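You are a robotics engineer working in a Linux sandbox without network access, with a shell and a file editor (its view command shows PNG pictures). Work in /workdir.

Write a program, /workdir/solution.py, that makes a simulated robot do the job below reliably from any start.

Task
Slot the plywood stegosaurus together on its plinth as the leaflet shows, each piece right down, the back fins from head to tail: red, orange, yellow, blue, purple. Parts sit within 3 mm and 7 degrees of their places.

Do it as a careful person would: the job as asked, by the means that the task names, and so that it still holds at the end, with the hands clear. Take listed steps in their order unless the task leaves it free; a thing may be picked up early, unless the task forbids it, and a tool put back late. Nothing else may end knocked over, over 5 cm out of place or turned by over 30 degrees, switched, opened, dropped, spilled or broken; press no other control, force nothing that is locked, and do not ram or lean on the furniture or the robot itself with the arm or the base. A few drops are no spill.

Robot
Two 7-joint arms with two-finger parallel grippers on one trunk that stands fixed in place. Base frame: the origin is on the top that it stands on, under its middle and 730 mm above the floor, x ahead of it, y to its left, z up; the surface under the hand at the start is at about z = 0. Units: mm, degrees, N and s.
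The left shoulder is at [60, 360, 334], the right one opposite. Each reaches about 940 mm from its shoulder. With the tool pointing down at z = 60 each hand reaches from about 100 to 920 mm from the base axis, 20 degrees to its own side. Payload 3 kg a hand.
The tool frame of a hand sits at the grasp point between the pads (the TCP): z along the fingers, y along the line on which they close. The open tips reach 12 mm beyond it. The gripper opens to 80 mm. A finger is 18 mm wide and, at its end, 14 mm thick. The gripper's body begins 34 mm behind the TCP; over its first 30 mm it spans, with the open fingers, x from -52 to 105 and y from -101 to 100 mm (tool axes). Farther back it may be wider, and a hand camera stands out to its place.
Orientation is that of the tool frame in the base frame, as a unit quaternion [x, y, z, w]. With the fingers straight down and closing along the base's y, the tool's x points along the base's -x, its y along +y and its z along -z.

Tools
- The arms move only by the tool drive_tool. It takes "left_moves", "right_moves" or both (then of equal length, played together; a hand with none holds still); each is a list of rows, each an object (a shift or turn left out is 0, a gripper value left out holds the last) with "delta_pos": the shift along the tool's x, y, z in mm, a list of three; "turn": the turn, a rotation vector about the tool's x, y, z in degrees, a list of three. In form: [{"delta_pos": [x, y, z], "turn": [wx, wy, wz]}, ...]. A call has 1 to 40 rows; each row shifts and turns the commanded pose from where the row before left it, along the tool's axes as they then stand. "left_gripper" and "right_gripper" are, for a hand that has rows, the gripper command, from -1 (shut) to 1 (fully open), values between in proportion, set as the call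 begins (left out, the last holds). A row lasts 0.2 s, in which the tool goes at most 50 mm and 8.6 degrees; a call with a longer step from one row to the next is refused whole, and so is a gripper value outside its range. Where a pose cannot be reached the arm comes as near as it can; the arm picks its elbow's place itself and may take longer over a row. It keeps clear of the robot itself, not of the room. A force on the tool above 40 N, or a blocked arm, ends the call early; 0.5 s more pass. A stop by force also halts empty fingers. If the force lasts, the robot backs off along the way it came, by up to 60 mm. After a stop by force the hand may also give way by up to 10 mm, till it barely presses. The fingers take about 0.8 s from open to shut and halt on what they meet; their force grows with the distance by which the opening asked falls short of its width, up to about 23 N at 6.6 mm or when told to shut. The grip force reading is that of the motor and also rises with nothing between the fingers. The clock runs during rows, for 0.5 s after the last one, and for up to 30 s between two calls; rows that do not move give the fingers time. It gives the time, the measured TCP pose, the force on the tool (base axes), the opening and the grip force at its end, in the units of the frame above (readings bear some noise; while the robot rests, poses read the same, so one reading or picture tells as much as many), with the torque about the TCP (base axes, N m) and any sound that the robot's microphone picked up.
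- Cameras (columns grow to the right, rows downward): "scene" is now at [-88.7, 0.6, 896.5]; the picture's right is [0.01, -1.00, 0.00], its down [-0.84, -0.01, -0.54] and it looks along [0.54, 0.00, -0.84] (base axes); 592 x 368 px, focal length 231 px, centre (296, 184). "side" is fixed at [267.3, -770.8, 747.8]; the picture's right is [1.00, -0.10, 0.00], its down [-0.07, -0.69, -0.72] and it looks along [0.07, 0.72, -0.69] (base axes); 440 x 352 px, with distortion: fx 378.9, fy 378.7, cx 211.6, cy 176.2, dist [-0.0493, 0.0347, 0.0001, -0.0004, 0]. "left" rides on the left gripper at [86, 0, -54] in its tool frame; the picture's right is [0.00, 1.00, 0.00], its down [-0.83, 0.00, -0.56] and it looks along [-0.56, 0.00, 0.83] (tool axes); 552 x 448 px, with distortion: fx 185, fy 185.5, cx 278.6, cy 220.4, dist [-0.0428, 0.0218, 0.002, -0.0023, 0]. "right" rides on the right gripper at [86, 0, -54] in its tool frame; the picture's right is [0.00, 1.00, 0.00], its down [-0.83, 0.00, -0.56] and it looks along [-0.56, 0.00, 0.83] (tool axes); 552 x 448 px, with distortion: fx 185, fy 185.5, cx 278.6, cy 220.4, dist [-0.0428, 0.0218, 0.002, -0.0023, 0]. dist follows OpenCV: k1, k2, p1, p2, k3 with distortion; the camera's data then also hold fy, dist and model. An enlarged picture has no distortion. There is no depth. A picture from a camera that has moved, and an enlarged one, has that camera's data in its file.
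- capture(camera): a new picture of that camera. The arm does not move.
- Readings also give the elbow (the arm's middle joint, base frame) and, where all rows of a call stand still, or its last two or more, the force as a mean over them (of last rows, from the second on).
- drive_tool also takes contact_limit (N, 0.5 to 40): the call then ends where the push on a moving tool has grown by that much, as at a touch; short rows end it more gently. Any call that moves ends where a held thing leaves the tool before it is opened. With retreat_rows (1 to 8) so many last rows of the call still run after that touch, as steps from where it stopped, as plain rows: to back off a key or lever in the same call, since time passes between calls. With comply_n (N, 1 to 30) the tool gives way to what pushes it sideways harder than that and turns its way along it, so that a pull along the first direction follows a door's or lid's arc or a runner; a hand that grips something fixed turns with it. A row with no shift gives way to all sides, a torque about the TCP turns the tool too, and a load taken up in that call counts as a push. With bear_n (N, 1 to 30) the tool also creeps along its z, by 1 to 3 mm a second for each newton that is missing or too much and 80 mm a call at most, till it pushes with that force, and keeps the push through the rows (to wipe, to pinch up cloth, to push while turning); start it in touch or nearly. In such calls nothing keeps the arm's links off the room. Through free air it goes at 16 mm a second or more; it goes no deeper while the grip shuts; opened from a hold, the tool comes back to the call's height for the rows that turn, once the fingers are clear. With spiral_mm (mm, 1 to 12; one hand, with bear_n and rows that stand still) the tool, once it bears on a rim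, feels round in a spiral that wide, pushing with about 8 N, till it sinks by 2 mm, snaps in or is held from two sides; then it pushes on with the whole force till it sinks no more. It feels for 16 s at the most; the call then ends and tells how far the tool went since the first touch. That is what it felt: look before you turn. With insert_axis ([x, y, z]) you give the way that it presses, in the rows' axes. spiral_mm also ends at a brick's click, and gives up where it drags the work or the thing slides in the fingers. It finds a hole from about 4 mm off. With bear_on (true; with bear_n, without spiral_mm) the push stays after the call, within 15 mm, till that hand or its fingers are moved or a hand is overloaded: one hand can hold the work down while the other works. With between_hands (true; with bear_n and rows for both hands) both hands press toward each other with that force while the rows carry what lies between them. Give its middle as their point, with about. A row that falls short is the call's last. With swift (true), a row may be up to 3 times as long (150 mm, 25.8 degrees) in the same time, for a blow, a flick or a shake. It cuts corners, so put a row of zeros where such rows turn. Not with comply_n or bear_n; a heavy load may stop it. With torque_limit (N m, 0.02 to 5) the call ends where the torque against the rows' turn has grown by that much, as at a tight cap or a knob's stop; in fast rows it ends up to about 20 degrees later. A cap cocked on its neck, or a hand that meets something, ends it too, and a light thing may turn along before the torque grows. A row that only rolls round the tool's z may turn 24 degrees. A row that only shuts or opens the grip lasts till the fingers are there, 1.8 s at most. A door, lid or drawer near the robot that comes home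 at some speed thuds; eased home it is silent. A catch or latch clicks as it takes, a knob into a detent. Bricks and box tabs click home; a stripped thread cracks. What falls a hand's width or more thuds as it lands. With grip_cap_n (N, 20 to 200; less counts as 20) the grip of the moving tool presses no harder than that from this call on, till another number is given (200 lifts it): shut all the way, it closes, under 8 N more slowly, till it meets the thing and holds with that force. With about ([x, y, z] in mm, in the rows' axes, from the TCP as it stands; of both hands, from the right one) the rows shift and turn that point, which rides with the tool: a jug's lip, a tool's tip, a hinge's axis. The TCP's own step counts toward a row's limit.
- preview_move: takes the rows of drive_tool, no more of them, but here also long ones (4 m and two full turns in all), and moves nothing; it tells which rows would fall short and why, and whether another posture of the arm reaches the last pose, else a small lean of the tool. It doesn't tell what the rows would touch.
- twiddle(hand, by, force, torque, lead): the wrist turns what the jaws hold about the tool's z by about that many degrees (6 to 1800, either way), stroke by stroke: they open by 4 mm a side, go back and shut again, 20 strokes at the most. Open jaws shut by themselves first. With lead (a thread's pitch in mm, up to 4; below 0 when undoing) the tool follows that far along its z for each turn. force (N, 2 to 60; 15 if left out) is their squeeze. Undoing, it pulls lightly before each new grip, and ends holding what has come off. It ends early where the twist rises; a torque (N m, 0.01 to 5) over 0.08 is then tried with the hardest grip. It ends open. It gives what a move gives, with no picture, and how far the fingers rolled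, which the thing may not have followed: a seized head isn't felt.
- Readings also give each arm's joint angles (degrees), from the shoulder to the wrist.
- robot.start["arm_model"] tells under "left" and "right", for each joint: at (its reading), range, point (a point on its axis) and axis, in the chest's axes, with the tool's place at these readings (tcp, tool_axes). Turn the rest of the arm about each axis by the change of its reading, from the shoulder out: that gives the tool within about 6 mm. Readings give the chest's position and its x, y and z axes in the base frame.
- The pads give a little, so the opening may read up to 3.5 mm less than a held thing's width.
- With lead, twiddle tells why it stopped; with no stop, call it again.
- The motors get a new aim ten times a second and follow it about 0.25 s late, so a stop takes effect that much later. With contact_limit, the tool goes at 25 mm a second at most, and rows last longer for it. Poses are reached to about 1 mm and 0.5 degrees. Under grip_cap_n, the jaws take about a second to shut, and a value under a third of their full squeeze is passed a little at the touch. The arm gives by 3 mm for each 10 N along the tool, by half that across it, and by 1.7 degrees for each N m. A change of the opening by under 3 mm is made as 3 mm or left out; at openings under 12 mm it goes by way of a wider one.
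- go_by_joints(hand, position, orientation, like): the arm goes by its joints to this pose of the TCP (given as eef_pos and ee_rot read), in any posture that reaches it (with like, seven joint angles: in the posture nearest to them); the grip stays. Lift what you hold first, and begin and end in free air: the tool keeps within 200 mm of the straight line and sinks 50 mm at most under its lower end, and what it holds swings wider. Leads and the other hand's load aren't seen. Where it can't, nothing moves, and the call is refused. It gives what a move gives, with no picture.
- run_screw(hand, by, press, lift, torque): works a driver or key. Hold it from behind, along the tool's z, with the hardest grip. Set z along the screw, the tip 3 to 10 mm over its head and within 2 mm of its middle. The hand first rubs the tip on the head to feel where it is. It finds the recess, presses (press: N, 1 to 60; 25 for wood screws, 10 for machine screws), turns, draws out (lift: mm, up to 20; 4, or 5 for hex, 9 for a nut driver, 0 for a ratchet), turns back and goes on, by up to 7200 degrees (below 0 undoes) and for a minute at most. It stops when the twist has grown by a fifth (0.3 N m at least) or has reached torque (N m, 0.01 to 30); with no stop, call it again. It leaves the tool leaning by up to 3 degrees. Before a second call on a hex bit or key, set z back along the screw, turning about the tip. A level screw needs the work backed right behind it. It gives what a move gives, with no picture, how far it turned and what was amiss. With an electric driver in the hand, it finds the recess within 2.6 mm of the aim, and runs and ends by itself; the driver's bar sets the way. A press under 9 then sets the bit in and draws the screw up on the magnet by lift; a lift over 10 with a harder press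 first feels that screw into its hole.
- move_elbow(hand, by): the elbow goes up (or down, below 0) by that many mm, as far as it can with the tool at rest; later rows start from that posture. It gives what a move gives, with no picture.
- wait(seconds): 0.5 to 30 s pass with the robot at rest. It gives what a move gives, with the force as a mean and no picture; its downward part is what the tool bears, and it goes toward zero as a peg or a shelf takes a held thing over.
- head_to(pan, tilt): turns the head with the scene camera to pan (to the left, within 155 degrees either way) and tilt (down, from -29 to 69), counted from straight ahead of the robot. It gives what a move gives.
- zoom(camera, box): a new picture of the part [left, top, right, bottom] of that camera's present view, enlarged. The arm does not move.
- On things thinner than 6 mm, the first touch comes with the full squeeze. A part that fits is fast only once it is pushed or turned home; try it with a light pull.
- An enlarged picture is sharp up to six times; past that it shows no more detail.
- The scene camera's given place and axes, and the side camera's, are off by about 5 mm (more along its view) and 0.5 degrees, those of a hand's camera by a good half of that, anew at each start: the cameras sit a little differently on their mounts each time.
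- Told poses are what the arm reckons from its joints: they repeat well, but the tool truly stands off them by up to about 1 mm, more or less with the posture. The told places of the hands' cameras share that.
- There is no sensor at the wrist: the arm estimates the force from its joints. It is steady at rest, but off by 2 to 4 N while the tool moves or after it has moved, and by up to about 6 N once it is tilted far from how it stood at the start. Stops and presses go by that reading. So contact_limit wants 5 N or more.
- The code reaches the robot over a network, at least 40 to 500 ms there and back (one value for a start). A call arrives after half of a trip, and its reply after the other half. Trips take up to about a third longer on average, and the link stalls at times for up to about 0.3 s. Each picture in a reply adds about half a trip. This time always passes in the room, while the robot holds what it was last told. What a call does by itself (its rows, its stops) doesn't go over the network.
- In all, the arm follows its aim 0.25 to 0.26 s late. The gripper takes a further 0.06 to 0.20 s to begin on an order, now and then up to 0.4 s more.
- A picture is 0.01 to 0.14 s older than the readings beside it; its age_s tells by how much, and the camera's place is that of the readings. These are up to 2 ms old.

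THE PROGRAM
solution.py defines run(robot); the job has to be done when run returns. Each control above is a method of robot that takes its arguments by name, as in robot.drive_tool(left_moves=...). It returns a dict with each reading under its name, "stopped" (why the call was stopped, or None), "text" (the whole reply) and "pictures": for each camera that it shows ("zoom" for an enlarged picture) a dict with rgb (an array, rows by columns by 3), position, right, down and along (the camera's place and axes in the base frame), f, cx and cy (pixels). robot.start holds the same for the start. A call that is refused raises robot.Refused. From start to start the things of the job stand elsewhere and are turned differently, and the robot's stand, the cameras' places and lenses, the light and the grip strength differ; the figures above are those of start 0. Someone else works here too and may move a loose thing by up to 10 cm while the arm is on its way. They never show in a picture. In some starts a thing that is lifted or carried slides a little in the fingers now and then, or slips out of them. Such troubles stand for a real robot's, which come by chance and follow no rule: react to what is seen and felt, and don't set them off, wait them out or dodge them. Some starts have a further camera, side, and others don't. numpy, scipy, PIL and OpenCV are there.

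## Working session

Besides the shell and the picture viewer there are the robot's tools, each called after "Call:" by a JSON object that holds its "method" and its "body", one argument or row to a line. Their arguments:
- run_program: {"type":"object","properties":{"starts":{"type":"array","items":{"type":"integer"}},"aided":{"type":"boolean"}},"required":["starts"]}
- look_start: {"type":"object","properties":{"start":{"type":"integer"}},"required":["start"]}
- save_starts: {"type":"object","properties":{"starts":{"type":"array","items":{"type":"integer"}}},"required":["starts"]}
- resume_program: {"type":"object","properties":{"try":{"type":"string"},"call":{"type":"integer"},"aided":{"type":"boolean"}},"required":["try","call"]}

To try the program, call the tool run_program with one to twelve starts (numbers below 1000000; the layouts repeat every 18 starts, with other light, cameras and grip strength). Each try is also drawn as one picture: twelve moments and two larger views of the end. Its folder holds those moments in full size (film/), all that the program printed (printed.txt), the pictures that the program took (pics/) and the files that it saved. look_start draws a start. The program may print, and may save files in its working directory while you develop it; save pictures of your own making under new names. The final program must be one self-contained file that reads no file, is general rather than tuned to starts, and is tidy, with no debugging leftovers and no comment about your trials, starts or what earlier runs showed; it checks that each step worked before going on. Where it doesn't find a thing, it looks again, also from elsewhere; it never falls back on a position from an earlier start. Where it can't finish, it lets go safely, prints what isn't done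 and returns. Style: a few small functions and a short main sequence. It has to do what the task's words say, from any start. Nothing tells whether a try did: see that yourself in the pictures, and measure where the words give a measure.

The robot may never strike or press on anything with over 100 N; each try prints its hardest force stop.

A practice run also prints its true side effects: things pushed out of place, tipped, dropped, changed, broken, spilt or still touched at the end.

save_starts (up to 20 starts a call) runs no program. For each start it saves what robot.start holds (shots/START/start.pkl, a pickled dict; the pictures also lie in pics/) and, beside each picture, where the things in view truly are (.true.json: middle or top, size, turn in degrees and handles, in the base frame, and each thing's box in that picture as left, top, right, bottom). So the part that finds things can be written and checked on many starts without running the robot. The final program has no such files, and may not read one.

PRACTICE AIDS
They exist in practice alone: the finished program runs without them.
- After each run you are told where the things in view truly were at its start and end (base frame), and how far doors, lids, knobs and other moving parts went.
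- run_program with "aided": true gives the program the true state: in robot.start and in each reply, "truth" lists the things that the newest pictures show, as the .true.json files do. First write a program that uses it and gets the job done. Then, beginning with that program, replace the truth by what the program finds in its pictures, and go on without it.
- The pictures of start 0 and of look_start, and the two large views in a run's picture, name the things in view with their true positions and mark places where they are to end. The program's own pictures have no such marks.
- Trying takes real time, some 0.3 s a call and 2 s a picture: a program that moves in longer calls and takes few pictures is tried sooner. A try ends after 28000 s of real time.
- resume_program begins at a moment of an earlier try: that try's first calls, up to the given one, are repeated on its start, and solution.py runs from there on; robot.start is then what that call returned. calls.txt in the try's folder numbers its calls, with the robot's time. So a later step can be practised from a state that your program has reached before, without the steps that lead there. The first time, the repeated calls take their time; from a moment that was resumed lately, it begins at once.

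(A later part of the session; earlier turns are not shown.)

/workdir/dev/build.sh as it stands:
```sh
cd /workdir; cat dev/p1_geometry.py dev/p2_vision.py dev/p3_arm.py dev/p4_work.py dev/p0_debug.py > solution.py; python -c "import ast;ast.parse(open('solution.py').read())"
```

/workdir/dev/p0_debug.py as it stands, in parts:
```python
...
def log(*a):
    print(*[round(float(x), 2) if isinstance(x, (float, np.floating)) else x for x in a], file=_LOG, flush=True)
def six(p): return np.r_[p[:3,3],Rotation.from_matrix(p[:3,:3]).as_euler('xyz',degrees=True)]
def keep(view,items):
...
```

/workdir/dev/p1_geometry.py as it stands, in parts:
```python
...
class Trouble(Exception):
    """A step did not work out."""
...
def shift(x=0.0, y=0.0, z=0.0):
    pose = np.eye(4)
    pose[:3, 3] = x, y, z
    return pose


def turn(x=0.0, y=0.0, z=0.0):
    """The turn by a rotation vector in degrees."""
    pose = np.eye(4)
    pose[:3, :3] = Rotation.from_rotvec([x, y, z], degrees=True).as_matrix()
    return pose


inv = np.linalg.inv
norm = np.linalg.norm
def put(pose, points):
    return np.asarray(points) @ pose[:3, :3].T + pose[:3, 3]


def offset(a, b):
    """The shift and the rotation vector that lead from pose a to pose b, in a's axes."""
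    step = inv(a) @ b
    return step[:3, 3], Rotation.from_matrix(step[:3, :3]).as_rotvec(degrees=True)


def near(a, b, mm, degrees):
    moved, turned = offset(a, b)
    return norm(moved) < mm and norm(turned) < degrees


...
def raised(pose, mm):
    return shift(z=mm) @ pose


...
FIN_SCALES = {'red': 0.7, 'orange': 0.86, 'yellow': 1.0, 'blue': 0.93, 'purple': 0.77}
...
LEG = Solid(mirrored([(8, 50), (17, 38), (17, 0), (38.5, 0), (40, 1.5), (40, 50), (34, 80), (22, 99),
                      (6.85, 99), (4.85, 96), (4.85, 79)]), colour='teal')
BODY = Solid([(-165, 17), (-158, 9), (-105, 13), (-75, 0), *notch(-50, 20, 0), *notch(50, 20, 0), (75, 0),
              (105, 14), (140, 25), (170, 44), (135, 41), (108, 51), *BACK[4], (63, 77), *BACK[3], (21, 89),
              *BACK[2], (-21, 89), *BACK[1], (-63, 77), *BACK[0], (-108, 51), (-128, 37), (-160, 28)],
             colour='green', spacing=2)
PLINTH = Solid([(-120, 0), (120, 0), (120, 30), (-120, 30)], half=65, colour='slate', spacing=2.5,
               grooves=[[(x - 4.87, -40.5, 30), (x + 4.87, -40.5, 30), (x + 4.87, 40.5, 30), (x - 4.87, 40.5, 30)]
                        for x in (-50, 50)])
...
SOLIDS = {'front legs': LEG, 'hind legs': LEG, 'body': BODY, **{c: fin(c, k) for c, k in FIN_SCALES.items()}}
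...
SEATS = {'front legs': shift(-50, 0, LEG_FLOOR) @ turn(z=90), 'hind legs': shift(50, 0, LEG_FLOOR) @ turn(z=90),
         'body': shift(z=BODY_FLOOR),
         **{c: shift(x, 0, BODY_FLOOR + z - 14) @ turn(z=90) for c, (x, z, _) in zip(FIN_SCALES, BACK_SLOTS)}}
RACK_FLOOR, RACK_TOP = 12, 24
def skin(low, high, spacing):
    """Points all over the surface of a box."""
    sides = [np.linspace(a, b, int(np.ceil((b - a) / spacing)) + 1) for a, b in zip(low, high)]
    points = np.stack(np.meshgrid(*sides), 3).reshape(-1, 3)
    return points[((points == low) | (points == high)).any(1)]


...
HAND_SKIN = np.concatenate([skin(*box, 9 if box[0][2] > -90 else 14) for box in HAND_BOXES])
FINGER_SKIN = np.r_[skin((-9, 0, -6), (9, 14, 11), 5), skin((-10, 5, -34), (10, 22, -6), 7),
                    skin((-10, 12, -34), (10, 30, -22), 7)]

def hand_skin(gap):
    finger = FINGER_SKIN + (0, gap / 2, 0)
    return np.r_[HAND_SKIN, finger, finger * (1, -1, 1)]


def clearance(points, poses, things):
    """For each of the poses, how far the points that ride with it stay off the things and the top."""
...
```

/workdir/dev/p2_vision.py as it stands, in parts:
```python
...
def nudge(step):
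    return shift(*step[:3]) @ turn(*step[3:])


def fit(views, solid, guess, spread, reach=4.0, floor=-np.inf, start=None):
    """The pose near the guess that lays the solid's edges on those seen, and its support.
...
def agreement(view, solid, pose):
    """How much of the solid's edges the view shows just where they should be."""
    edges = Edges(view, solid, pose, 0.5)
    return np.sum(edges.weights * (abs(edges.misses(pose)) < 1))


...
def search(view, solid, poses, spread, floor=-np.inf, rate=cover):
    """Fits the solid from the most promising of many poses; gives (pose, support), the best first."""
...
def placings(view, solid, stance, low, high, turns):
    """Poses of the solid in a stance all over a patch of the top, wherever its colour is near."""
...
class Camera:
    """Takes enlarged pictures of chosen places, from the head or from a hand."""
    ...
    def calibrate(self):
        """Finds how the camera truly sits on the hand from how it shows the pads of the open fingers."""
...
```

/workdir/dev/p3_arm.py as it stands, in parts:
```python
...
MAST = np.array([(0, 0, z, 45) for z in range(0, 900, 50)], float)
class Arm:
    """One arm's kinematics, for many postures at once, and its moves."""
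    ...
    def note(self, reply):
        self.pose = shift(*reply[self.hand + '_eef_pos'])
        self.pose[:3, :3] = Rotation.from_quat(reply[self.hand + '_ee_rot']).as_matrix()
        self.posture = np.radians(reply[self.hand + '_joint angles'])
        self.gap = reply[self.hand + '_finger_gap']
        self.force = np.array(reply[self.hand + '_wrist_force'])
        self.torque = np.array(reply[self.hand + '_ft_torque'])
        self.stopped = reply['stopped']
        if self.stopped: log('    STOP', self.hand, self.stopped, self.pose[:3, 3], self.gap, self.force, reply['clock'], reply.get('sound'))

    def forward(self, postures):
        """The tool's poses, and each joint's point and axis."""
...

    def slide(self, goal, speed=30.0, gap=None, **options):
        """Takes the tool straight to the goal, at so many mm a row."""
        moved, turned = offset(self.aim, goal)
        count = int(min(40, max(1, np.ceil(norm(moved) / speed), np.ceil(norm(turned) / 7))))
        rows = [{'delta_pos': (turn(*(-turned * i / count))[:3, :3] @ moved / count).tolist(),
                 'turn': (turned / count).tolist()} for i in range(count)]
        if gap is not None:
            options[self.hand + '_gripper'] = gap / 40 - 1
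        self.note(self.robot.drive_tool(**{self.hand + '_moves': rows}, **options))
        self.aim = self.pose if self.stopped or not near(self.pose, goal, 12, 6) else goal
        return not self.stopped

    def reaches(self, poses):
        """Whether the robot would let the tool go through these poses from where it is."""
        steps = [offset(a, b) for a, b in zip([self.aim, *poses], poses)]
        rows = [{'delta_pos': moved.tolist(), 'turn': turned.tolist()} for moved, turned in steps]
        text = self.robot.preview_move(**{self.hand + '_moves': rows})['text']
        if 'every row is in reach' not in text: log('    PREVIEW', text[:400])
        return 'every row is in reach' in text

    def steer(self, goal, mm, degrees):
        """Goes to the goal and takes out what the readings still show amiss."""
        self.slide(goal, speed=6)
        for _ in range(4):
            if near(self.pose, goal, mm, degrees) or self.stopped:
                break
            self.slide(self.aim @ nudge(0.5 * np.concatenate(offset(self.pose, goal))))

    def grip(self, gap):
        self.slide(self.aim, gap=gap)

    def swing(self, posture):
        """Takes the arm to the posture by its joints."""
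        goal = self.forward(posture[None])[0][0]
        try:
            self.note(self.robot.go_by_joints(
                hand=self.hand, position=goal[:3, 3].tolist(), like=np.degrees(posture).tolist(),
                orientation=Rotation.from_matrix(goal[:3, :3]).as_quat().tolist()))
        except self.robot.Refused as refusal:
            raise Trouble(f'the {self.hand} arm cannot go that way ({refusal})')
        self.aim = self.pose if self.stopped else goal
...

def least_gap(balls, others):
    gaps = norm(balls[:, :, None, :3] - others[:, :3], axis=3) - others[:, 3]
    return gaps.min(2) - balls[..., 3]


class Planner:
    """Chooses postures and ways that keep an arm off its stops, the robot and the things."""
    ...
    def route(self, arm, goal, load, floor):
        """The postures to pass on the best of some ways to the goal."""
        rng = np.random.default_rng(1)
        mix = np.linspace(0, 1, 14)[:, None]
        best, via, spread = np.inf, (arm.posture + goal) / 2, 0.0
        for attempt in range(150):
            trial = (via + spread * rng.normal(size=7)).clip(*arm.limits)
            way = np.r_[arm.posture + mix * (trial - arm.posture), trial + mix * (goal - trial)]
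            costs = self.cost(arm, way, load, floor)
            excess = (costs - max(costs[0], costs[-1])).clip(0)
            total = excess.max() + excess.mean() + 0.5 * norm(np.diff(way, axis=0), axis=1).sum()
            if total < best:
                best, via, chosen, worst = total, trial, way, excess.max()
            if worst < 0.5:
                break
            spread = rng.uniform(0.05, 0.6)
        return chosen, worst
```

View /workdir/pics/m.png

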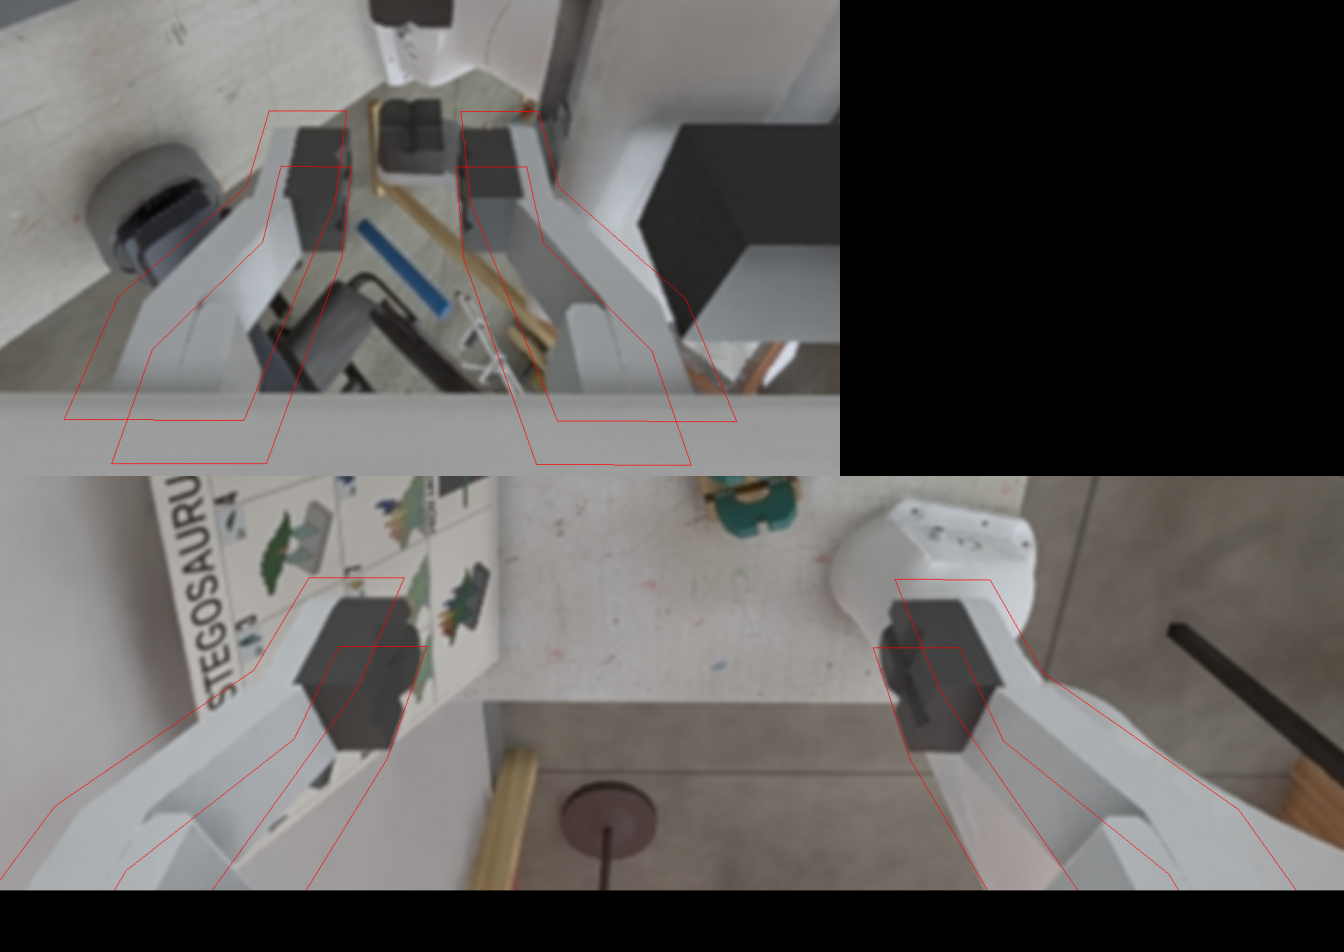

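```bash
cd /workdir && python - <<'E'
p='dev/p1_geometry.py'; s=open(p).read()
s=s.replace("""FINGER_SKIN = np.r_[skin((-9, 0, -6), (9, 14, 11), 5), skin((-10, 5, -34), (10, 22, -6), 7),
                    skin((-10, 12, -34), (10, 30, -22), 7)]""","""FINGER_SKIN = np.r_[skin((-9, 0, -6), (9, 14, 9.5), 5), skin((-10, 9, -20), (10, 20, -9), 7),
                    skin((-10, 14, -34), (10, 26.5, -20), 7)]""")
open(p,'w').write(s)

p='dev/p3_arm.py'; s=open(p).read()
a=s.index("    def slide(self"); b=s.index("def least_gap")
s=s[:a]+'''    def slide(self, goal, speed=30.0, gap=None, **options):
        """Takes the tool straight to the goal, at so many mm a row; tells whether nothing stopped it."""
        if gap is not None:
            options[self.hand + '_gripper'] = gap / 40 - 1
        self.note(self.robot.drive_tool(**{self.hand + '_moves': rows_between(self.aim, goal, speed)}, **options))
        self.aim = self.pose if self.stopped or not near(self.pose, goal, 12, 6) else goal
        return not self.stopped

    def move(self, goal, speed=30.0, **options):
        """The same where the way should be free."""
        if not self.slide(goal, speed, **options) or not near(self.pose, goal, 4, 3):
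            raise Trouble(f'the {self.hand} hand did not get there ({self.stopped})')

    def reaches(self, poses):
        """Whether the robot would let the tool go through these poses from where it is."""
        rows = [row for a, b in zip([self.aim, *poses], poses) for row in rows_between(a, b, 25, 40 // len(poses))]
        text = self.robot.preview_move(**{self.hand + '_moves': rows})['text']
        if 'every row is in reach' not in text: log('    PREVIEW', len(rows), text[:300])
        return 'every row is in reach' in text

    def steer(self, goal, mm, degrees):
        """Goes to the goal and takes out what the readings still show amiss."""
        self.move(goal, speed=6)
        for _ in range(4):
            if not near(self.pose, goal, mm, degrees):
                self.move(self.aim @ nudge(0.5 * np.concatenate(offset(self.pose, goal))))

    def grip(self, gap):
        self.slide(self.aim, gap=gap)

    def swing(self, posture):
        """Takes the arm to the posture by its joints, else the tool straight there; tells whether it went."""
        goal = self.forward(posture[None])[0][0]
        try:
            self.note(self.robot.go_by_joints(
                hand=self.hand, position=goal[:3, 3].tolist(), like=np.degrees(posture).tolist(),
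                orientation=Rotation.from_matrix(goal[:3, :3]).as_quat().tolist()))
            self.aim = self.pose if self.stopped else goal
        except self.robot.Refused:
            log('    REFUSED', self.hand, goal[:3, 3], np.degrees(posture))
            if not self.reaches([goal]):
                return False
            self.slide(goal)
        if self.stopped:
            raise Trouble(f'the {self.hand} arm was stopped on its way ({self.stopped})')
        return True

    def follow(self, way):
        gone = np.r_[0, np.cumsum(abs(np.diff(way, axis=0)).max(1))]
        parts = np.linspace(0, gone[-1], int(gone[-1] / 0.7) + 2)[1:]
        return all(self.swing(posture) for posture in way[np.searchsorted(gone, parts - 1e-9)])


def rows_between(start, goal, speed, most=40):
    moved, turned = offset(start, goal)
    count = int(min(most, max(1, np.ceil(norm(moved) / speed), np.ceil(norm(turned) / 7))))
    return [{'delta_pos': (turn(*(-turned * i / count))[:3, :3] @ moved / count).tolist(),
             'turn': (turned / count).tolist()} for i in range(count)]


'''+s[b:]
s=s.replace("if self.stopped: log('    STOP', self.hand, self.stopped,","if self.stopped and 'as much as was asked' not in self.stopped: log('    STOP', self.hand, self.stopped,")
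s=s.replace("        return chosen, worst","        if worst > 0.5: log('    route', worst)\n        return chosen")
open(p,'w').write(s)
E
cat > dev/p4_work.py <<'E'

# ---------------------------------------------------------------- the work

AREA = np.array([(70, -720), (560, 640)])
UPRIGHT = (10, 10, 0.7, 1.5, 1.5, 10)
SEATED = (3, 3, 3, 1.5, 1.5, 1.5)
IN_HAND = (10, 0.5, 10, 0.5, 10, 0.5)
SLIDES = np.array([shift(x, 0, z) @ turn(y=a) for x in range(-16, 17, 2) for z in range(-16, 17, 2)
                   for a in range(-30, 31, 3)])
OPEN, CLEAR = 20, 140


def grasp(x, z, lean, side=1):
    """The tool in a piece's frame: at x, z, leaning toward +x, with the camera on top."""
    return shift(x, 0, z) @ turn(y=180 + lean) @ turn(z=90 - 90 * side)


def grasps(name):
    """The ways to hold a piece that leave the hand clear of the others, each with how much it is disliked."""
    if name == 'body':
        return [(grasp(0, 63, 0), 0), (grasp(0, 63, 0, -1), 0)]
    if 'legs' in name:
        return [(grasp(0, 72, 0), 0), (grasp(9, 73, 25), 0.5), (grasp(12, 72, 45), 1.5), (grasp(16, 72, 60), 3)]
    steep = grasp(22, 45, 55)
    if name == 'purple':
        return [(steep, 0)]
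    return [(grasp(20, min(44, 14 + 38 * FIN_SCALES[name]), 30), 0), (grasp(18, 40, 0), 1), (steep, 2)]


def both_ways(name, pose):
    return [pose] if name == 'body' else [pose, pose @ turn(z=180)]


def box_round(pose, solid, margin):
    signs = np.array(np.meshgrid((-1, 1), (-1, 1), (-1, 1))).reshape(3, -1).T
    return put(pose, solid.corners).reshape(-1, 1, 3) + margin * signs * (1, 1, 0.2)


def balls_of(solid, pose):
    points = put(pose, solid.patches[::max(1, len(solid.patches) // 24), 0] * (1, 0, 1))
    return np.c_[points, np.full(len(points), 14)]


def descent(tool, rise):
    return [raised(tool, height) for height in np.linspace(rise, 0, 4)]


class Builder:
    def __init__(self, robot):
        self.robot = robot
        self.arms = {hand: Arm(robot, hand) for hand in ('left', 'right')}
        self.cameras = {hand: Camera(robot, hand, arm) for hand, arm in self.arms.items()}
        self.scene = Camera(robot, 'scene')
        self.planner = Planner(self.arms)
        self.plinth, self.loose, self.seated = None, {}, []
        self.arm, self.held = None, None

    # -- getting about

    def model(self):
        """The plinth and what is seated on it."""
        if self.plinth is None:
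            return []
        return [(PLINTH, self.plinth)] + [(SOLIDS[name], self.plinth @ SEATS[name]) for name in self.seated]

    def things(self, but=None):
        return self.model() + [(SOLIDS[name], pose) for name, pose in self.loose.items() if name != but]

    def cost(self, arm, poses):
        return self.planner.postures(arm, poses)[1].min(initial=np.inf)

    def travel(self, arm, poses):
        """Takes the tool to the first pose, in a posture from which it can follow the others; tells whether it could."""
        self.planner.things = np.concatenate([MAST[:1]] + [balls_of(*thing) for thing in self.things()[1:]])
        load = balls_of(SOLIDS[self.held[0]], self.held[1])[::2] if self.held and arm is self.arm else ()
        postures, costs = self.planner.postures(arm, poses)
        for _ in range(3):
            if costs.min(initial=np.inf) > 60:
                break
            goal = postures[np.argmin(costs + 0.6 * abs(postures - arm.posture).sum(1))]
            log('travel', arm.hand, poses[0][:3, 3], 'cost', costs.min(), np.degrees(goal).round())
            if arm.follow(self.planner.route(arm, goal, load, CLEAR - 25)) and arm.reaches(poses):
                arm.move(poses[0])
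                return True
            others = abs(postures - goal).max(1) > 0.35
            postures, costs = postures[others], costs[others]
        return False

    def rise(self, arm, height=240):
        if arm.aim[2, 3] < height:
            arm.slide(raised(arm.aim, height - arm.aim[2, 3]), speed=20)

    def park(self, arm):
        self.rise(arm)
        arm.grip(80)
        self.travel(arm, [shift(330, arm.side * 620, 340) @ turn(y=180)])

    def use(self, arm):
        if self.arm not in (None, arm):
            self.park(self.arm)
        self.arm = arm

    def look(self, points=None, but=None):
        blockers = [thing for thing in self.model() if thing[0] is not but]
        return self.cameras[self.arm.hand].look(points, blockers)

    # -- finding things

    def standing(self, view, solid, area):
        """The poses at which the view shows such a piece standing in a rack."""
        poses = placings(view, solid, shift(z=RACK_FLOOR), *area, range(0, 360 if solid is BODY else 180, 6))
        taken, found = [pose for other, pose in self.model() if other is solid], []
        for _ in range(2 if solid is LEG else 1):
            for other in taken + found:
                poses = poses[norm(poses[:, :2, 3] - other[:2, 3], axis=1) > 30]
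            fits = search(view, solid, poses, UPRIGHT, RACK_TOP + 1)[:1]
            if solid is BODY:
                fits += [fit([view], solid, pose @ turn(z=180), UPRIGHT, 10, RACK_TOP + 1) for pose, _ in fits]
            pose, support = max(fits, key=lambda result: result[1], default=(None, 0))
            if support > 0.72 and all(norm(pose[:2, 3] - other[:2, 3]) > 30 for other in taken + found):
                log('  seen', solid.colour, six(pose), support)
                found.append(pose)
        return found

    def take_stock(self, view):
        if self.plinth is None:
            poses = placings(view, PLINTH, np.eye(4), *AREA, range(-180, 0, 6))
            for pose, support in search(view, PLINTH, poses, (10, 10, 1, 0.3, 0.3, 5), 2)[:1]:
                log('  plinth', six(pose), support)
                self.plinth = pose if support > 0.52 else None
        for name, solid in SOLIDS.items():
            if name not in self.loose and name not in self.seated:
                others = [pose for other, pose in self.loose.items() if SOLIDS[other] is solid]
                for pose in self.standing(view, solid, AREA):
                    if all(norm(pose[:3, 3] - other[:3, 3]) > 35 for other in others):
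                        self.loose.setdefault(name, pose)

    def survey(self, wanted):
        """Looks over the top, from the head and then from the hands, till the plinth and these pieces are found."""
        def missing():
            return [name for name in wanted if name not in self.loose] + ['plinth'] * (self.plinth is None)

        for middle in (0, 330, -330):
            if missing():
                self.take_stock(self.scene.look([(x, middle + y, 40) for x in AREA[:, 0] for y in (-310, 310)]))
        for hand in ('right', 'left') if set(missing()) & set(FIN_SCALES) else ('left', 'right'):
            for x, y in ((380, 430), (420, 150)):
                if missing():
                    self.use(self.arms[hand])
                    if self.travel(self.arm, [shift(x, self.arm.side * y, 290) @ turn(y=205)]):
                        self.take_stock(self.look([(x - 100 + u, self.arm.side * y + v, 40)
                                                   for u in (-200, 220) for v in (-260, 260)]))
        if self.plinth is None:
            raise Trouble('the plinth is not to be seen')

    def start(self):
        self.robot.head_to(pan=0, tilt=62)
        self.scene.look()
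        for arm in self.arms.values():
            self.rise(arm, 370)
        for hand, arm in self.arms.items():
            self.park(arm)
            ok = self.cameras[hand].calibrate()
            log('calibrated', hand, ok, six(inv(self.cameras[hand].told) @ self.cameras[hand].mount))

    # -- picking

    def hover_height(self, name):
        """How far above its seat a piece is clear of all that is seated."""
        top = max(pose[2, 3] + solid.height for solid, pose in self.model())
        return max(top + 30, CLEAR) - (self.plinth @ SEATS[name])[2, 3]

    def seats(self, name, arm, tool):
        """The piece's seats, either way round, that this arm reaches with this grasp: (cost, pose), the best first."""
        seats = [seat for seat in both_ways(name, self.plinth @ SEATS[name])
                 if clearance(hand_skin(OPEN - 4), descent(seat @ tool, 45), self.things(but=name)).min() > 0.5]
        costs = [self.cost(arm, descent(seat @ tool, self.hover_height(name))) for seat in seats]
        return sorted(((cost, seat) for cost, seat in zip(costs, seats) if cost < 60), key=lambda option: option[0])

    def options(self, name, pose):
        """The arms and grasps that reach both the standing piece and its seat, the best first."""
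        options = []
        for arm in self.arms.values():
            for tool, dislike in grasps(name):
                for cost, _ in self.seats(name, arm, tool)[:1]:
                    options += [(cost + self.cost(arm, descent(base @ tool, CLEAR)) + dislike + (arm is not self.arm),
                                 arm, base, tool) for base in both_ways(name, pose)]
        options.sort(key=lambda option: option[0])
        log('options', name, [(round(float(o[0]), 1), o[1].hand[0]) for o in options[:6]])
        return [option[1:] for option in options if option[0] < 80]

    def hover(self, name, pose):
        """Brings a hand over the standing piece and a little aside; gives the piece's pose and the grasp."""
        for arm, base, tool in self.options(name, pose):
            self.use(arm)
            above = raised(base @ tool, CLEAR - 20)
            aside = (70 if name == 'body' else 40) * np.sign((arm.pose[:3, 3] - above[:3, 3]) @ above[:3, 1])
            if self.travel(arm, [above @ shift(y=aside), *descent(base @ tool, CLEAR - 20)]):
                log('  chose', arm.hand, six(base), six(tool))
                return base, tool
        raise Trouble('no arm reaches it')

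    def approach(self, name):
        """Brings a hand close over the standing piece and measures it; gives the piece's pose and the grasp."""
        solid = SOLIDS[name]
        for _ in range(4):
            pose, tool = self.hover(name, self.loose[name])
            area = pose[:2, 3] + [(-140, -140), (140, 140)]
            found = self.standing(self.look(box_round(pose, solid, 40)), solid, area) or self.standing(self.look(), solid, area)
            if not found:
                break
            seen = min(found, key=lambda other: norm(other[:3, 3] - pose[:3, 3]))
            self.loose[name] = seen = min(both_ways(name, seen), key=lambda other: norm(offset(pose, other)[1]))
            if not near(pose, seen, 25, 12):
                log('  MOVED', np.concatenate(offset(pose, seen)))
                continue
            self.arm.move(raised(seen @ tool, CLEAR - 20))
            self.arm.move(raised(seen @ tool, max(solid.height, 68) - tool[2, 3] + 30))
            view = self.look(box_round(seen, solid, 8))
            pose, support = fit([view], solid, seen, (2, 2, 0.5, 1, 1, 1), 3, RACK_TOP + 1)
            log('  close', six(pose), support, np.concatenate(offset(seen, pose)))
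            if support > 0.7:
                return pose, tool
            keep(view, [(solid, pose, RACK_TOP + 1)])
            self.rise(self.arm)
        del self.loose[name]
        raise Trouble('it is not where it was seen')

    def pick(self, name):
        if name not in self.loose:
            self.survey([name])
        if name not in self.loose:
            raise Trouble('it is nowhere to be seen')
        pose, tool = self.approach(name)
        arm, goal = self.arm, pose @ tool
        arm.move(raised(goal, arm.aim[2, 3] - goal[2, 3]), gap=OPEN)
        arm.steer(raised(goal, SOLIDS[name].height - tool[2, 3] + 22), 0.6, 0.5)
        arm.move(goal, speed=5, contact_limit=10)
        arm.grip(0)
        log('  gripped', arm.gap, arm.force, np.concatenate(offset(goal, arm.pose)))
        del self.loose[name]
        self.held = name, inv(tool)
        self.check_grip()
        arm.move(raised(goal, 20), speed=5)
        arm.move(raised(goal, CLEAR), speed=20)
        self.check_hold()

    def check_grip(self):
        if not 5 < self.arm.gap < 12:
            raise Trouble('it is not in the fingers')

    def check_hold(self):
        """Measures how the piece sits in the fingers."""
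        name, hold = self.held
        solid, arm = SOLIDS[name], self.arm
        view = self.look(box_round(arm.pose @ hold, solid, 10))
        self.check_grip()

        def best(fits):
            return max(fits, key=lambda result: agreement(view, solid, result[0]))

        pose, support = best([fit([view], solid, arm.pose @ hold, IN_HAND, 2),
                              *search(view, solid, arm.pose @ SLIDES @ hold, IN_HAND, rate=band)])
        pose, support = best(fit([view], solid, pose @ shift(x, 0, z), IN_HAND, 2)
                             for x, z in ((0, 0), (1.5, 0), (-1.5, 0), (0, 1.5), (0, -1.5)))
        slid = not near(hold, inv(arm.pose) @ pose, 2.5, 2.5)
        log('  SLID' if slid else '  hold', np.concatenate(offset(hold, inv(arm.pose) @ pose)), support, agreement(view, solid, pose), arm.gap)
        if slid or support < .8: keep(view, [(solid, pose)])
        self.held = name, inv(arm.pose) @ pose

    # -- placing

    def measure_seat(self, name, reach):
        """Where the piece has to go, as the carrying hand's camera shows it."""
        base = 'body' if name in FIN_SCALES else None
        solid, place = (BODY, SEATS['body']) if base else (PLINTH, np.eye(4))
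        view = self.look(box_round(self.plinth @ place, solid, reach), but=solid)
        view.blockers.append((SOLIDS[name], self.arm.pose @ self.held[1]))
        pose, support = fit([view], solid, self.plinth @ place, (reach, reach, 2, 0.5, 0.5, 2), reach, 2)
        log('  seat', six(pose @ inv(place)), support)
        if support < .7: keep(view, [(solid, pose, 2)])
        if support < 0.5:
            raise Trouble('its seat is not to be seen')
        if not base:
            self.plinth = pose
        return pose @ inv(place) @ SEATS[name]

    def place(self, name):
        arm, rise = self.arm, self.hover_height(name)
        depth = 30 if name in FIN_SCALES else 40 if name == 'body' else 15
        for _, seat in self.seats(name, arm, inv(self.held[1])):
            if self.travel(arm, descent(seat @ inv(self.held[1]), rise)):
                break
        else:
            raise Trouble('the hand cannot bring it to its seat')
        flip = inv(self.plinth @ SEATS[name]) @ seat
        self.check_hold()
        seat = self.measure_seat(name, 4 if self.seated else 20) @ flip
        for aside in (0, 0, 0.4, -0.4, 0.8, -0.8, 0, 1.2, -1.2):
            arm.move(raised(seat @ inv(self.held[1]), depth + 8), speed=12)
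            self.check_hold()
            seat = self.measure_seat(name, 2) @ flip
            goal = seat @ shift(y=aside) @ inv(self.held[1])
            arm.steer(raised(goal, depth + 2), 0.35, 0.3)
            arm.slide(raised(arm.aim, -depth - 6), speed=1, contact_limit=5)
            log('  down', np.concatenate(offset(seat, arm.pose @ self.held[1])), arm.force)
            self.check_grip()
            if arm.pose[2, 3] - goal[2, 3] >= 3.5:
                along = seat[:3, 1 if 'legs' in name else 0]
                pressed = raised(arm.aim, -2)
                for way in (0, 1.6, -1.6, 0):
                    arm.slide(shift(*(way * along)) @ pressed, speed=0.4)
                arm.slide(raised(arm.aim, goal[2, 3] - 4 - arm.aim[2, 3]), speed=1, contact_limit=6)
                log('  DOWN2', np.concatenate(offset(seat, arm.pose @ self.held[1])), arm.force)
                self.check_grip()
            if arm.pose[2, 3] - goal[2, 3] < 3.5:
                break
            arm.move(raised(arm.aim, goal[2, 3] + depth + 4 - arm.aim[2, 3]), speed=4)
        else:
            raise Trouble('it does not go into its slot')
        arm.grip(OPEN - 4)
        self.held = None
        arm.slide(raised(arm.aim, 30), speed=6)
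        arm.slide(raised(arm.aim, rise - 30))
        arm.grip(80)
        solid = SOLIDS[name]
        view = self.look(box_round(seat, solid, 10))
        pose, support = fit([view], solid, seat, SEATED, 3)
        log('  seated', np.concatenate(offset(seat, pose)), support)
        if support < .9: keep(view, [(solid, pose)])
        self.seated.append(name)

    def fit_in(self, name):
        for attempt in range(3):
            try:
                if not self.held:
                    self.pick(name)
                return self.place(name)
            except Trouble as trouble:
                log('TROUBLE', name, trouble, self.arm.pose[:3, 3], self.arm.gap)
                if self.held and not 5 < self.arm.gap < 12:
                    print('LOST', name, self.arm.pose[:3, 3].round(), self.arm.stopped)
                    self.held = None
                    self.arm.grip(OPEN)
                    self.rise(self.arm)
                    self.arm.grip(80)
                    keep(self.look(), [])
                    self.park(self.arm)
                    keep(self.scene.look([(x, y, 40) for x in (100, 500) for y in (-450, 400)]), [])
                    raise
                self.rise(self.arm)
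                if not self.held:
                    self.arm.grip(80)
        raise Trouble('no luck')


def run(robot):
    builder = Builder(robot)
    builder.start()
    builder.survey(list(SOLIDS))
    try:
        for name in SOLIDS:
            builder.fit_in(name)
        print('DONE')
    except Trouble as trouble:
        print(name, trouble)
    builder.park(builder.arm)
E
sh dev/build.sh
cat > dev/sum.sh <<'E'
for d in /workdir/runs/$1_*; do echo "== $(basename $d) $(tail -1 $d/calls.txt | cut -d' ' -f1-3) seated $(grep -c '  seated' $d/log.txt)"; grep -E "${2:-STOP|PREVIEW|REFUSED|TROUBLE|SLID|MOVED|DOWN2|route}" $d/log.txt | cut -c1-${3:-230}; done
E
```

```text
(no output)
```

Call:
{"method": "run_program", "body": {
  "starts": [3,4,7,8,9,10],
  "aided": true
}}

```text
start 3: the program ran to its end; ended at 227 s after 187 calls; force stops 0; side effects: none; picture: runs/021_start3/film.png
truly, at the start (base frame, mm): leg piece middle [131.0, 203.0, 62.0], turned 12.0 degrees; leg piece middle [144.0, 148.0, 62.0], turned 12.0 degrees; stegosaurus body middle [385.0, -74.0, 57.0], turned -89.0 degrees; red back fin middle [293.0, -371.0, 38.0], turned 6.0 degrees; orange back fin middle [306.0, -503.0, 42.0], turned 6.0 degrees; yellow back fin middle [297.0, -415.0, 46.0], turned 6.0 degrees; blue back fin middle [288.0, -328.0, 44.0], turned 6.0 degrees; purple back fin middle [302.0, -459.0, 40.0], turned 6.0 degrees; fin rack middle [297.0, -415.0, 12.0], turned -84.0 degrees; body rack middle [385.0, -71.0, 12.0], turned 1.0 degrees; stegosaurus leaflet middle [552.0, 217.0, 133.0], turned -92.0 degrees
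truly, at the end (base frame, mm): leg piece middle [240.0, -150.0, 66.0], turned 0.0 degrees; leg piece middle [240.0, -50.0, 66.0], turned 0.0 degrees; stegosaurus body middle [241.0, -103.0, 120.0], turned -90.0 degrees; red back fin middle [353.0, -317.0, 5.0], turned -16.0 degrees; orange back fin middle [306.0, -503.0, 42.0], turned 6.0 degrees; yellow back fin middle [297.0, -415.0, 46.0], turned 6.0 degrees; blue back fin middle [288.0, -328.0, 44.0], turned 6.0 degrees; purple back fin middle [302.0, -459.0, 40.0], turned 6.0 degrees; fin rack middle [297.0, -415.0, 12.0], turned -84.0 degrees; letter p type block middle [290.0, -880.0, 12.0], turned -90.0 degrees; letter o type block middle [190.0, -880.0, 12.0], turned -90.0 degrees
LOST red [ 311. -369.  127.] stopped in row 3 (left hand): the held thing left the tool; the commanded pose is now the measured one
red the left hand did not get there (stopped in row 3 (left hand): the held thing left the tool; the commanded pose is now the measured one)

start 4: the program ran to its end; ended at 69 s after 50 calls; force stops 0; side effects: none; picture: runs/021_start4/film.png
truly, at the start (base frame, mm): leg piece middle [248.0, 336.0, 62.0], turned 11.0 degrees; leg piece middle [259.0, 281.0, 62.0], turned 11.0 degrees; stegosaurus body middle [417.0, 173.0, 57.0], turned -84.0 degrees; red back fin middle [337.0, -166.0, 38.0], turned 13.0 degrees; orange back fin middle [367.0, -295.0, 42.0], turned 13.0 degrees; yellow back fin middle [347.0, -209.0, 46.0], turned 13.0 degrees; blue back fin middle [327.0, -123.0, 44.0], turned 13.0 degrees; purple back fin middle [357.0, -252.0, 40.0], turned 13.0 degrees; stegosaurus leaflet middle [591.0, 472.0, 133.0], turned -91.0 degrees; body rack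 middle [417.0, 175.0, 12.0], turned 6.0 degrees; fin rack middle [347.0, -209.0, 12.0], turned -77.0 degrees; leg rack middle [254.0, 309.0, 12.0], turned -79.0 degrees; slate plinth middle [290.0, 100.0, 15.0], turned -90.0 degrees
truly, at the end (base frame, mm): leg piece middle [248.0, 336.0, 62.0], turned 11.0 degrees; leg piece middle [171.0, 197.0, 5.0], turned -99.0 degrees; stegosaurus body middle [417.0, 173.0, 57.0], turned -84.0 degrees; red back fin middle [337.0, -166.0, 38.0], turned 13.0 degrees; orange back fin middle [367.0, -295.0, 42.0], turned 13.0 degrees; yellow back fin middle [347.0, -209.0, 46.0], turned 13.0 degrees; blue back fin middle [327.0, -123.0, 44.0], turned 13.0 degrees; purple back fin middle [357.0, -252.0, 40.0], turned 13.0 degrees; letter p type block middle [340.0, -680.0, 12.0], turned -90.0 degrees; letter o type block middle [240.0, -680.0, 12.0], turned -90.0 degrees; letter d type block middle [340.0, -755.0, 12.0], turned -90.0 degrees; star type block middle [240.0, -755.0, 12.0], turned -90.0 degrees; star type block middle [140.0, -680.0, 12.0], turned -90.0 degrees; stegosaurus leaflet middle [591.0, 472.0, 133.0], turned -91.0 degrees; letter n type block middle [340.0, -830.0, 12.0], turned -90.0 degrees; letter u type block middle [240.0, -830.0, 12.0], turned -90.0 degrees
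LOST front legs [258. 281. 183.] stopped in row 4 (right hand): the held thing left the tool; the commanded pose is now the measured one
front legs the right hand did not get there (stopped in row 4 (right hand): the held thing left the tool; the commanded pose is now the measured one)

start 7: the program ran to its end; ended at 596 s after 425 calls; force stops 0; side effects: none; picture: runs/021_start7/film.png
truly, at the start (base frame, mm): leg piece middle [235.0, 192.0, 62.0], turned 26.0 degrees; leg piece middle [259.0, 141.0, 62.0], turned 26.0 degrees; stegosaurus body middle [382.0, 28.0, 57.0], turned -94.0 degrees; red back fin middle [314.0, -324.0, 38.0], turned -5.0 degrees; orange back fin middle [302.0, -456.0, 42.0], turned -5.0 degrees; yellow back fin middle [310.0, -368.0, 46.0], turned -5.0 degrees; blue back fin middle [318.0, -280.0, 44.0], turned -5.0 degrees; purple back fin middle [306.0, -412.0, 40.0], turned -5.0 degrees; stegosaurus leaflet middle [555.0, 227.0, 133.0], turned -89.0 degrees; fin rack middle [310.0, -368.0, 12.0], turned -95.0 degrees; body rack middle [382.0, 31.0, 12.0], turned -4.0 degrees; slate plinth middle [240.0, -50.0, 15.0], turned -90.0 degrees; leg rack middle [247.0, 166.0, 12.0], turned -64.0 degrees
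truly, at the end (base frame, mm): leg piece middle [240.0, -100.0, 66.0], turned 0.0 degrees; leg piece middle [240.0, 0.0, 66.0], turned 180.0 degrees; stegosaurus body middle [240.0, -53.0, 120.0], turned -91.0 degrees; red back fin middle [241.0, 34.0, 136.0], turned 0.0 degrees; orange back fin middle [240.0, -8.0, 159.0], turned -1.0 degrees; yellow back fin middle [240.0, -50.0, 169.0], turned -1.0 degrees; blue back fin middle [240.0, -92.0, 161.0], turned -1.0 degrees; purple back fin middle [239.0, -134.0, 138.0], turned 0.0 degrees; letter p type block middle [290.0, -830.0, 12.0], turned -90.0 degrees; letter o type block middle [190.0, -830.0, 12.0], turned -90.0 degrees; fin rack middle [310.0, -368.0, 12.0], turned -95.0 degrees; letter d type block middle [290.0, -905.0, 12.0], turned -90.0 degrees
DONE

start 8: the program ran to its end; ended at 342 s after 212 calls; force stops 0; side effects: none; picture: runs/021_start8/film.png
truly, at the start (base frame, mm): leg piece middle [257.0, 372.0, 62.0], turned 21.0 degrees; leg piece middle [277.0, 320.0, 62.0], turned 21.0 degrees; stegosaurus body middle [446.0, -44.0, 57.0], turned -102.0 degrees; red back fin middle [252.0, -175.0, 38.0], turned 26.0 degrees; orange back fin middle [311.0, -294.0, 42.0], turned 26.0 degrees; yellow back fin middle [272.0, -215.0, 46.0], turned 26.0 degrees; blue back fin middle [233.0, -136.0, 44.0], turned 26.0 degrees; purple back fin middle [291.0, -254.0, 40.0], turned 26.0 degrees; stegosaurus leaflet middle [558.0, 365.0, 133.0], turned -92.0 degrees; body rack middle [447.0, -42.0, 12.0], turned -12.0 degrees
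truly, at the end (base frame, mm): leg piece middle [291.0, -3.0, 66.0], turned 0.0 degrees; leg piece middle [289.0, 97.0, 79.0], turned 3.0 degrees; stegosaurus body middle [290.0, 39.0, 127.0], turned -89.0 degrees; red back fin middle [252.0, -175.0, 38.0], turned 26.0 degrees; orange back fin middle [311.0, -294.0, 42.0], turned 26.0 degrees; yellow back fin middle [272.0, -215.0, 46.0], turned 26.0 degrees; blue back fin middle [233.0, -136.0, 44.0], turned 26.0 degrees; purple back fin middle [291.0, -254.0, 40.0], turned 26.0 degrees; letter p type block middle [340.0, -730.0, 12.0], turned -90.0 degrees; letter o type block middle [240.0, -730.0, 12.0], turned -90.0 degrees; letter d type block middle [340.0, -805.0, 12.0], turned -90.0 degrees; star type block middle [240.0, -805.0, 12.0], turned -90.0 degrees; star type block middle [140.0, -730.0, 12.0], turned -90.0 degrees; letter n type block middle [340.0, -880.0, 12.0], turned -90.0 degrees; letter t type block middle [140.0, -805.0, 12.0], turned -90.0 degrees; stegosaurus leaflet middle [558.0, 365.0, 133.0], turned -92.0 degrees
red no luck

start 9: the program ran to its end; ended at 63 s after 54 calls; force stops 0; side effects: none; picture: runs/021_start9/film.png
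truly, at the start (base frame, mm): leg piece middle [325.0, 344.0, 62.0], turned 1.0 degrees; leg piece middle [326.0, 288.0, 62.0], turned 1.0 degrees; stegosaurus body middle [419.0, 57.0, 57.0], turned -82.0 degrees; red back fin middle [249.0, -233.0, 38.0], turned 13.0 degrees; orange back fin middle [279.0, -362.0, 42.0], turned 13.0 degrees; yellow back fin middle [259.0, -276.0, 46.0], turned 13.0 degrees; blue back fin middle [239.0, -191.0, 44.0], turned 13.0 degrees; purple back fin middle [269.0, -319.0, 40.0], turned 13.0 degrees; stegosaurus leaflet middle [581.0, 277.0, 133.0], turned -91.0 degrees; body rack middle [419.0, 59.0, 12.0], turned 8.0 degrees; fin rack middle [259.0, -276.0, 12.0], turned -77.0 degrees; leg rack middle [325.0, 316.0, 12.0], turned -89.0 degrees; slate plinth middle [290.0, 50.0, 15.0], turned -90.0 degrees
truly, at the end (base frame, mm): leg piece middle [325.0, 344.0, 62.0], turned 1.0 degrees; leg piece middle [190.0, 291.0, 5.0], turned 150.0 degrees; stegosaurus body middle [419.0, 57.0, 57.0], turned -82.0 degrees; red back fin middle [249.0, -233.0, 38.0], turned 13.0 degrees; orange back fin middle [279.0, -362.0, 42.0], turned 13.0 degrees; yellow back fin middle [259.0, -276.0, 46.0], turned 13.0 degrees; blue back fin middle [239.0, -191.0, 44.0], turned 13.0 degrees; purple back fin middle [269.0, -319.0, 40.0], turned 13.0 degrees; letter p type block middle [340.0, -730.0, 12.0], turned -90.0 degrees; letter o type block middle [240.0, -730.0, 12.0], turned -90.0 degrees; letter d type block middle [340.0, -805.0, 12.0], turned -90.0 degrees; star type block middle [240.0, -805.0, 12.0], turned -90.0 degrees; star type block middle [140.0, -730.0, 12.0], turned -90.0 degrees; letter n type block middle [340.0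, -880.0, 12.0], turned -90.0 degrees; letter t type block middle [140.0, -805.0, 12.0], turned -90.0 degrees; letter u type block middle [240.0, -880.0, 12.0], turned -90.0 degrees
LOST front legs [325. 279. 227.] stopped (right hand): the held thing left the tool; the commanded pose is now the measured one
front legs the right arm was stopped on its way (stopped (right hand): the held thing left the tool; the commanded pose is now the measured one)

start 10: the program ran to its end; ended at 272 s after 232 calls; force stops 0; side effects: none; picture: runs/021_start10/film.png
truly, at the start (base frame, mm): leg piece middle [181.0, 146.0, 62.0], turned -30.0 degrees; leg piece middle [154.0, 98.0, 62.0], turned -30.0 degrees; stegosaurus body middle [431.0, -216.0, 57.0], turned -89.0 degrees; red back fin middle [264.0, -373.0, 38.0], turned -2.0 degrees; orange back fin middle [260.0, -505.0, 42.0], turned -2.0 degrees; yellow back fin middle [263.0, -417.0, 46.0], turned -2.0 degrees; blue back fin middle [265.0, -329.0, 44.0], turned -2.0 degrees; purple back fin middle [261.0, -461.0, 40.0], turned -2.0 degrees; fin rack middle [263.0, -417.0, 12.0], turned -92.0 degrees; stegosaurus leaflet middle [580.0, 179.0, 133.0], turned -95.0 degrees; body rack middle [431.0, -213.0, 12.0], turned 1.0 degrees; slate plinth middle [290.0, -150.0, 15.0], turned -90.0 degrees
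truly, at the end (base frame, mm): leg piece middle [289.0, -203.0, 67.0], turned 0.0 degrees; leg piece middle [290.0, -100.0, 66.0], turned 180.0 degrees; stegosaurus body middle [289.0, -163.0, 130.0], turned -91.0 degrees; red back fin middle [322.0, 27.0, 5.0], turned 15.0 degrees; orange back fin middle [260.0, -505.0, 42.0], turned -2.0 degrees; yellow back fin middle [263.0, -417.0, 46.0], turned -2.0 degrees; blue back fin middle [265.0, -329.0, 44.0], turned -2.0 degrees; purple back fin middle [261.0, -461.0, 40.0], turned -2.0 degrees; fin rack middle [263.0, -417.0, 12.0], turned -92.0 degrees
red no luck
```

```bash
cd /workdir && sh dev/sum.sh 021
```

```text
== 021_start10 232 272.2 s seated 3
  DOWN2 [ 0.48  0.06 14.31  0.01 -0.27  0.13] [-0.3  2.1  0.6]
TROUBLE red its seat is not to be seen [310.  -65.1 236.2] 8.8
TROUBLE red its seat is not to be seen [309.7 -65.  237. ] 8.8
TROUBLE red its seat is not to be seen [309.8 -64.8 237. ] 8.8
== 021_start3 187 227.1 s seated 3
  DOWN2 [ 0.03 -0.59  0.22  0.01 -0.09  0.09] [-1.2 -0.4  3.5]
    STOP left stopped in row 3 (left hand): the held thing left the tool; the commanded pose is now the measured one [ 311.  -369.4  127.1] 0.0 [ 0.9 -0.1  0. ] 209.4 None
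TROUBLE red the left hand did not get there (stopped in row 3 (left hand): the held thing left the tool; the commanded pose is now the measured one) [ 311.  -369.4  127.1] 0.0
== 021_start4 50 68.5 s seated 0
    STOP right stopped in row 4 (right hand): the held thing left the tool; the commanded pose is now the measured one [258.4 280.9 183.2] 0.0 [ 0.5 -0.4 -1.7] 52.2 None
TROUBLE front legs the right hand did not get there (stopped in row 4 (right hand): the held thing left the tool; the commanded pose is now the measured one) [258.4 280.9 183.2] 0.0
== 021_start7 425 595.9 s seated 8
  DOWN2 [ 0.2   0.98 14.34  0.24 -0.08 -0.14] [ 0.6 -0.2 -0.8]
  DOWN2 [ 0.56 -1.11 14.36 -0.31  0.02 -0.19] [-0.1 -0.2  0.6]
  DOWN2 [-0.29  0.04  0.64  0.03  0.15 -0.02] [-0.7 -0.3  1.4]
== 021_start8 212 341.4 s seated 3
  DOWN2 [ 0.02  0.07  0.7   0.18 -0.06 -0.08] [-0.4  0.9  0.4]
TROUBLE red the left hand did not get there (stopped in row 4 (left hand): the force on the tool changed by as much as was asked; the commanded pose now lies on the row's line, as far along as the tool got) [ 270.3 -167.2   81.9] 
TROUBLE red the left hand did not get there (stopped in row 6 (left hand): the force on the tool changed by as much as was asked; the commanded pose now lies on the row's line, as far along as the tool got) [ 268.4 -169.5   70.1] 
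TROUBLE red the left hand did not get there (stopped in row 6 (left hand): the force on the tool changed by as much as was asked; the commanded pose now lies on the row's line, as far along as the tool got) [ 268.9 -168.9   71. ] 
== 021_start9 54 63.0 s seated 0
    STOP right stopped (right hand): the held thing left the tool; the commanded pose is now the measured one [324.8 279.4 227.1] 0.0 [-0.5  0.4  0.3] 48.4 None
TROUBLE front legs the right arm was stopped on its way (stopped (right hand): the held thing left the tool; the commanded pose is now the measured one) [324.8 279.4 227.1] 0.0
```

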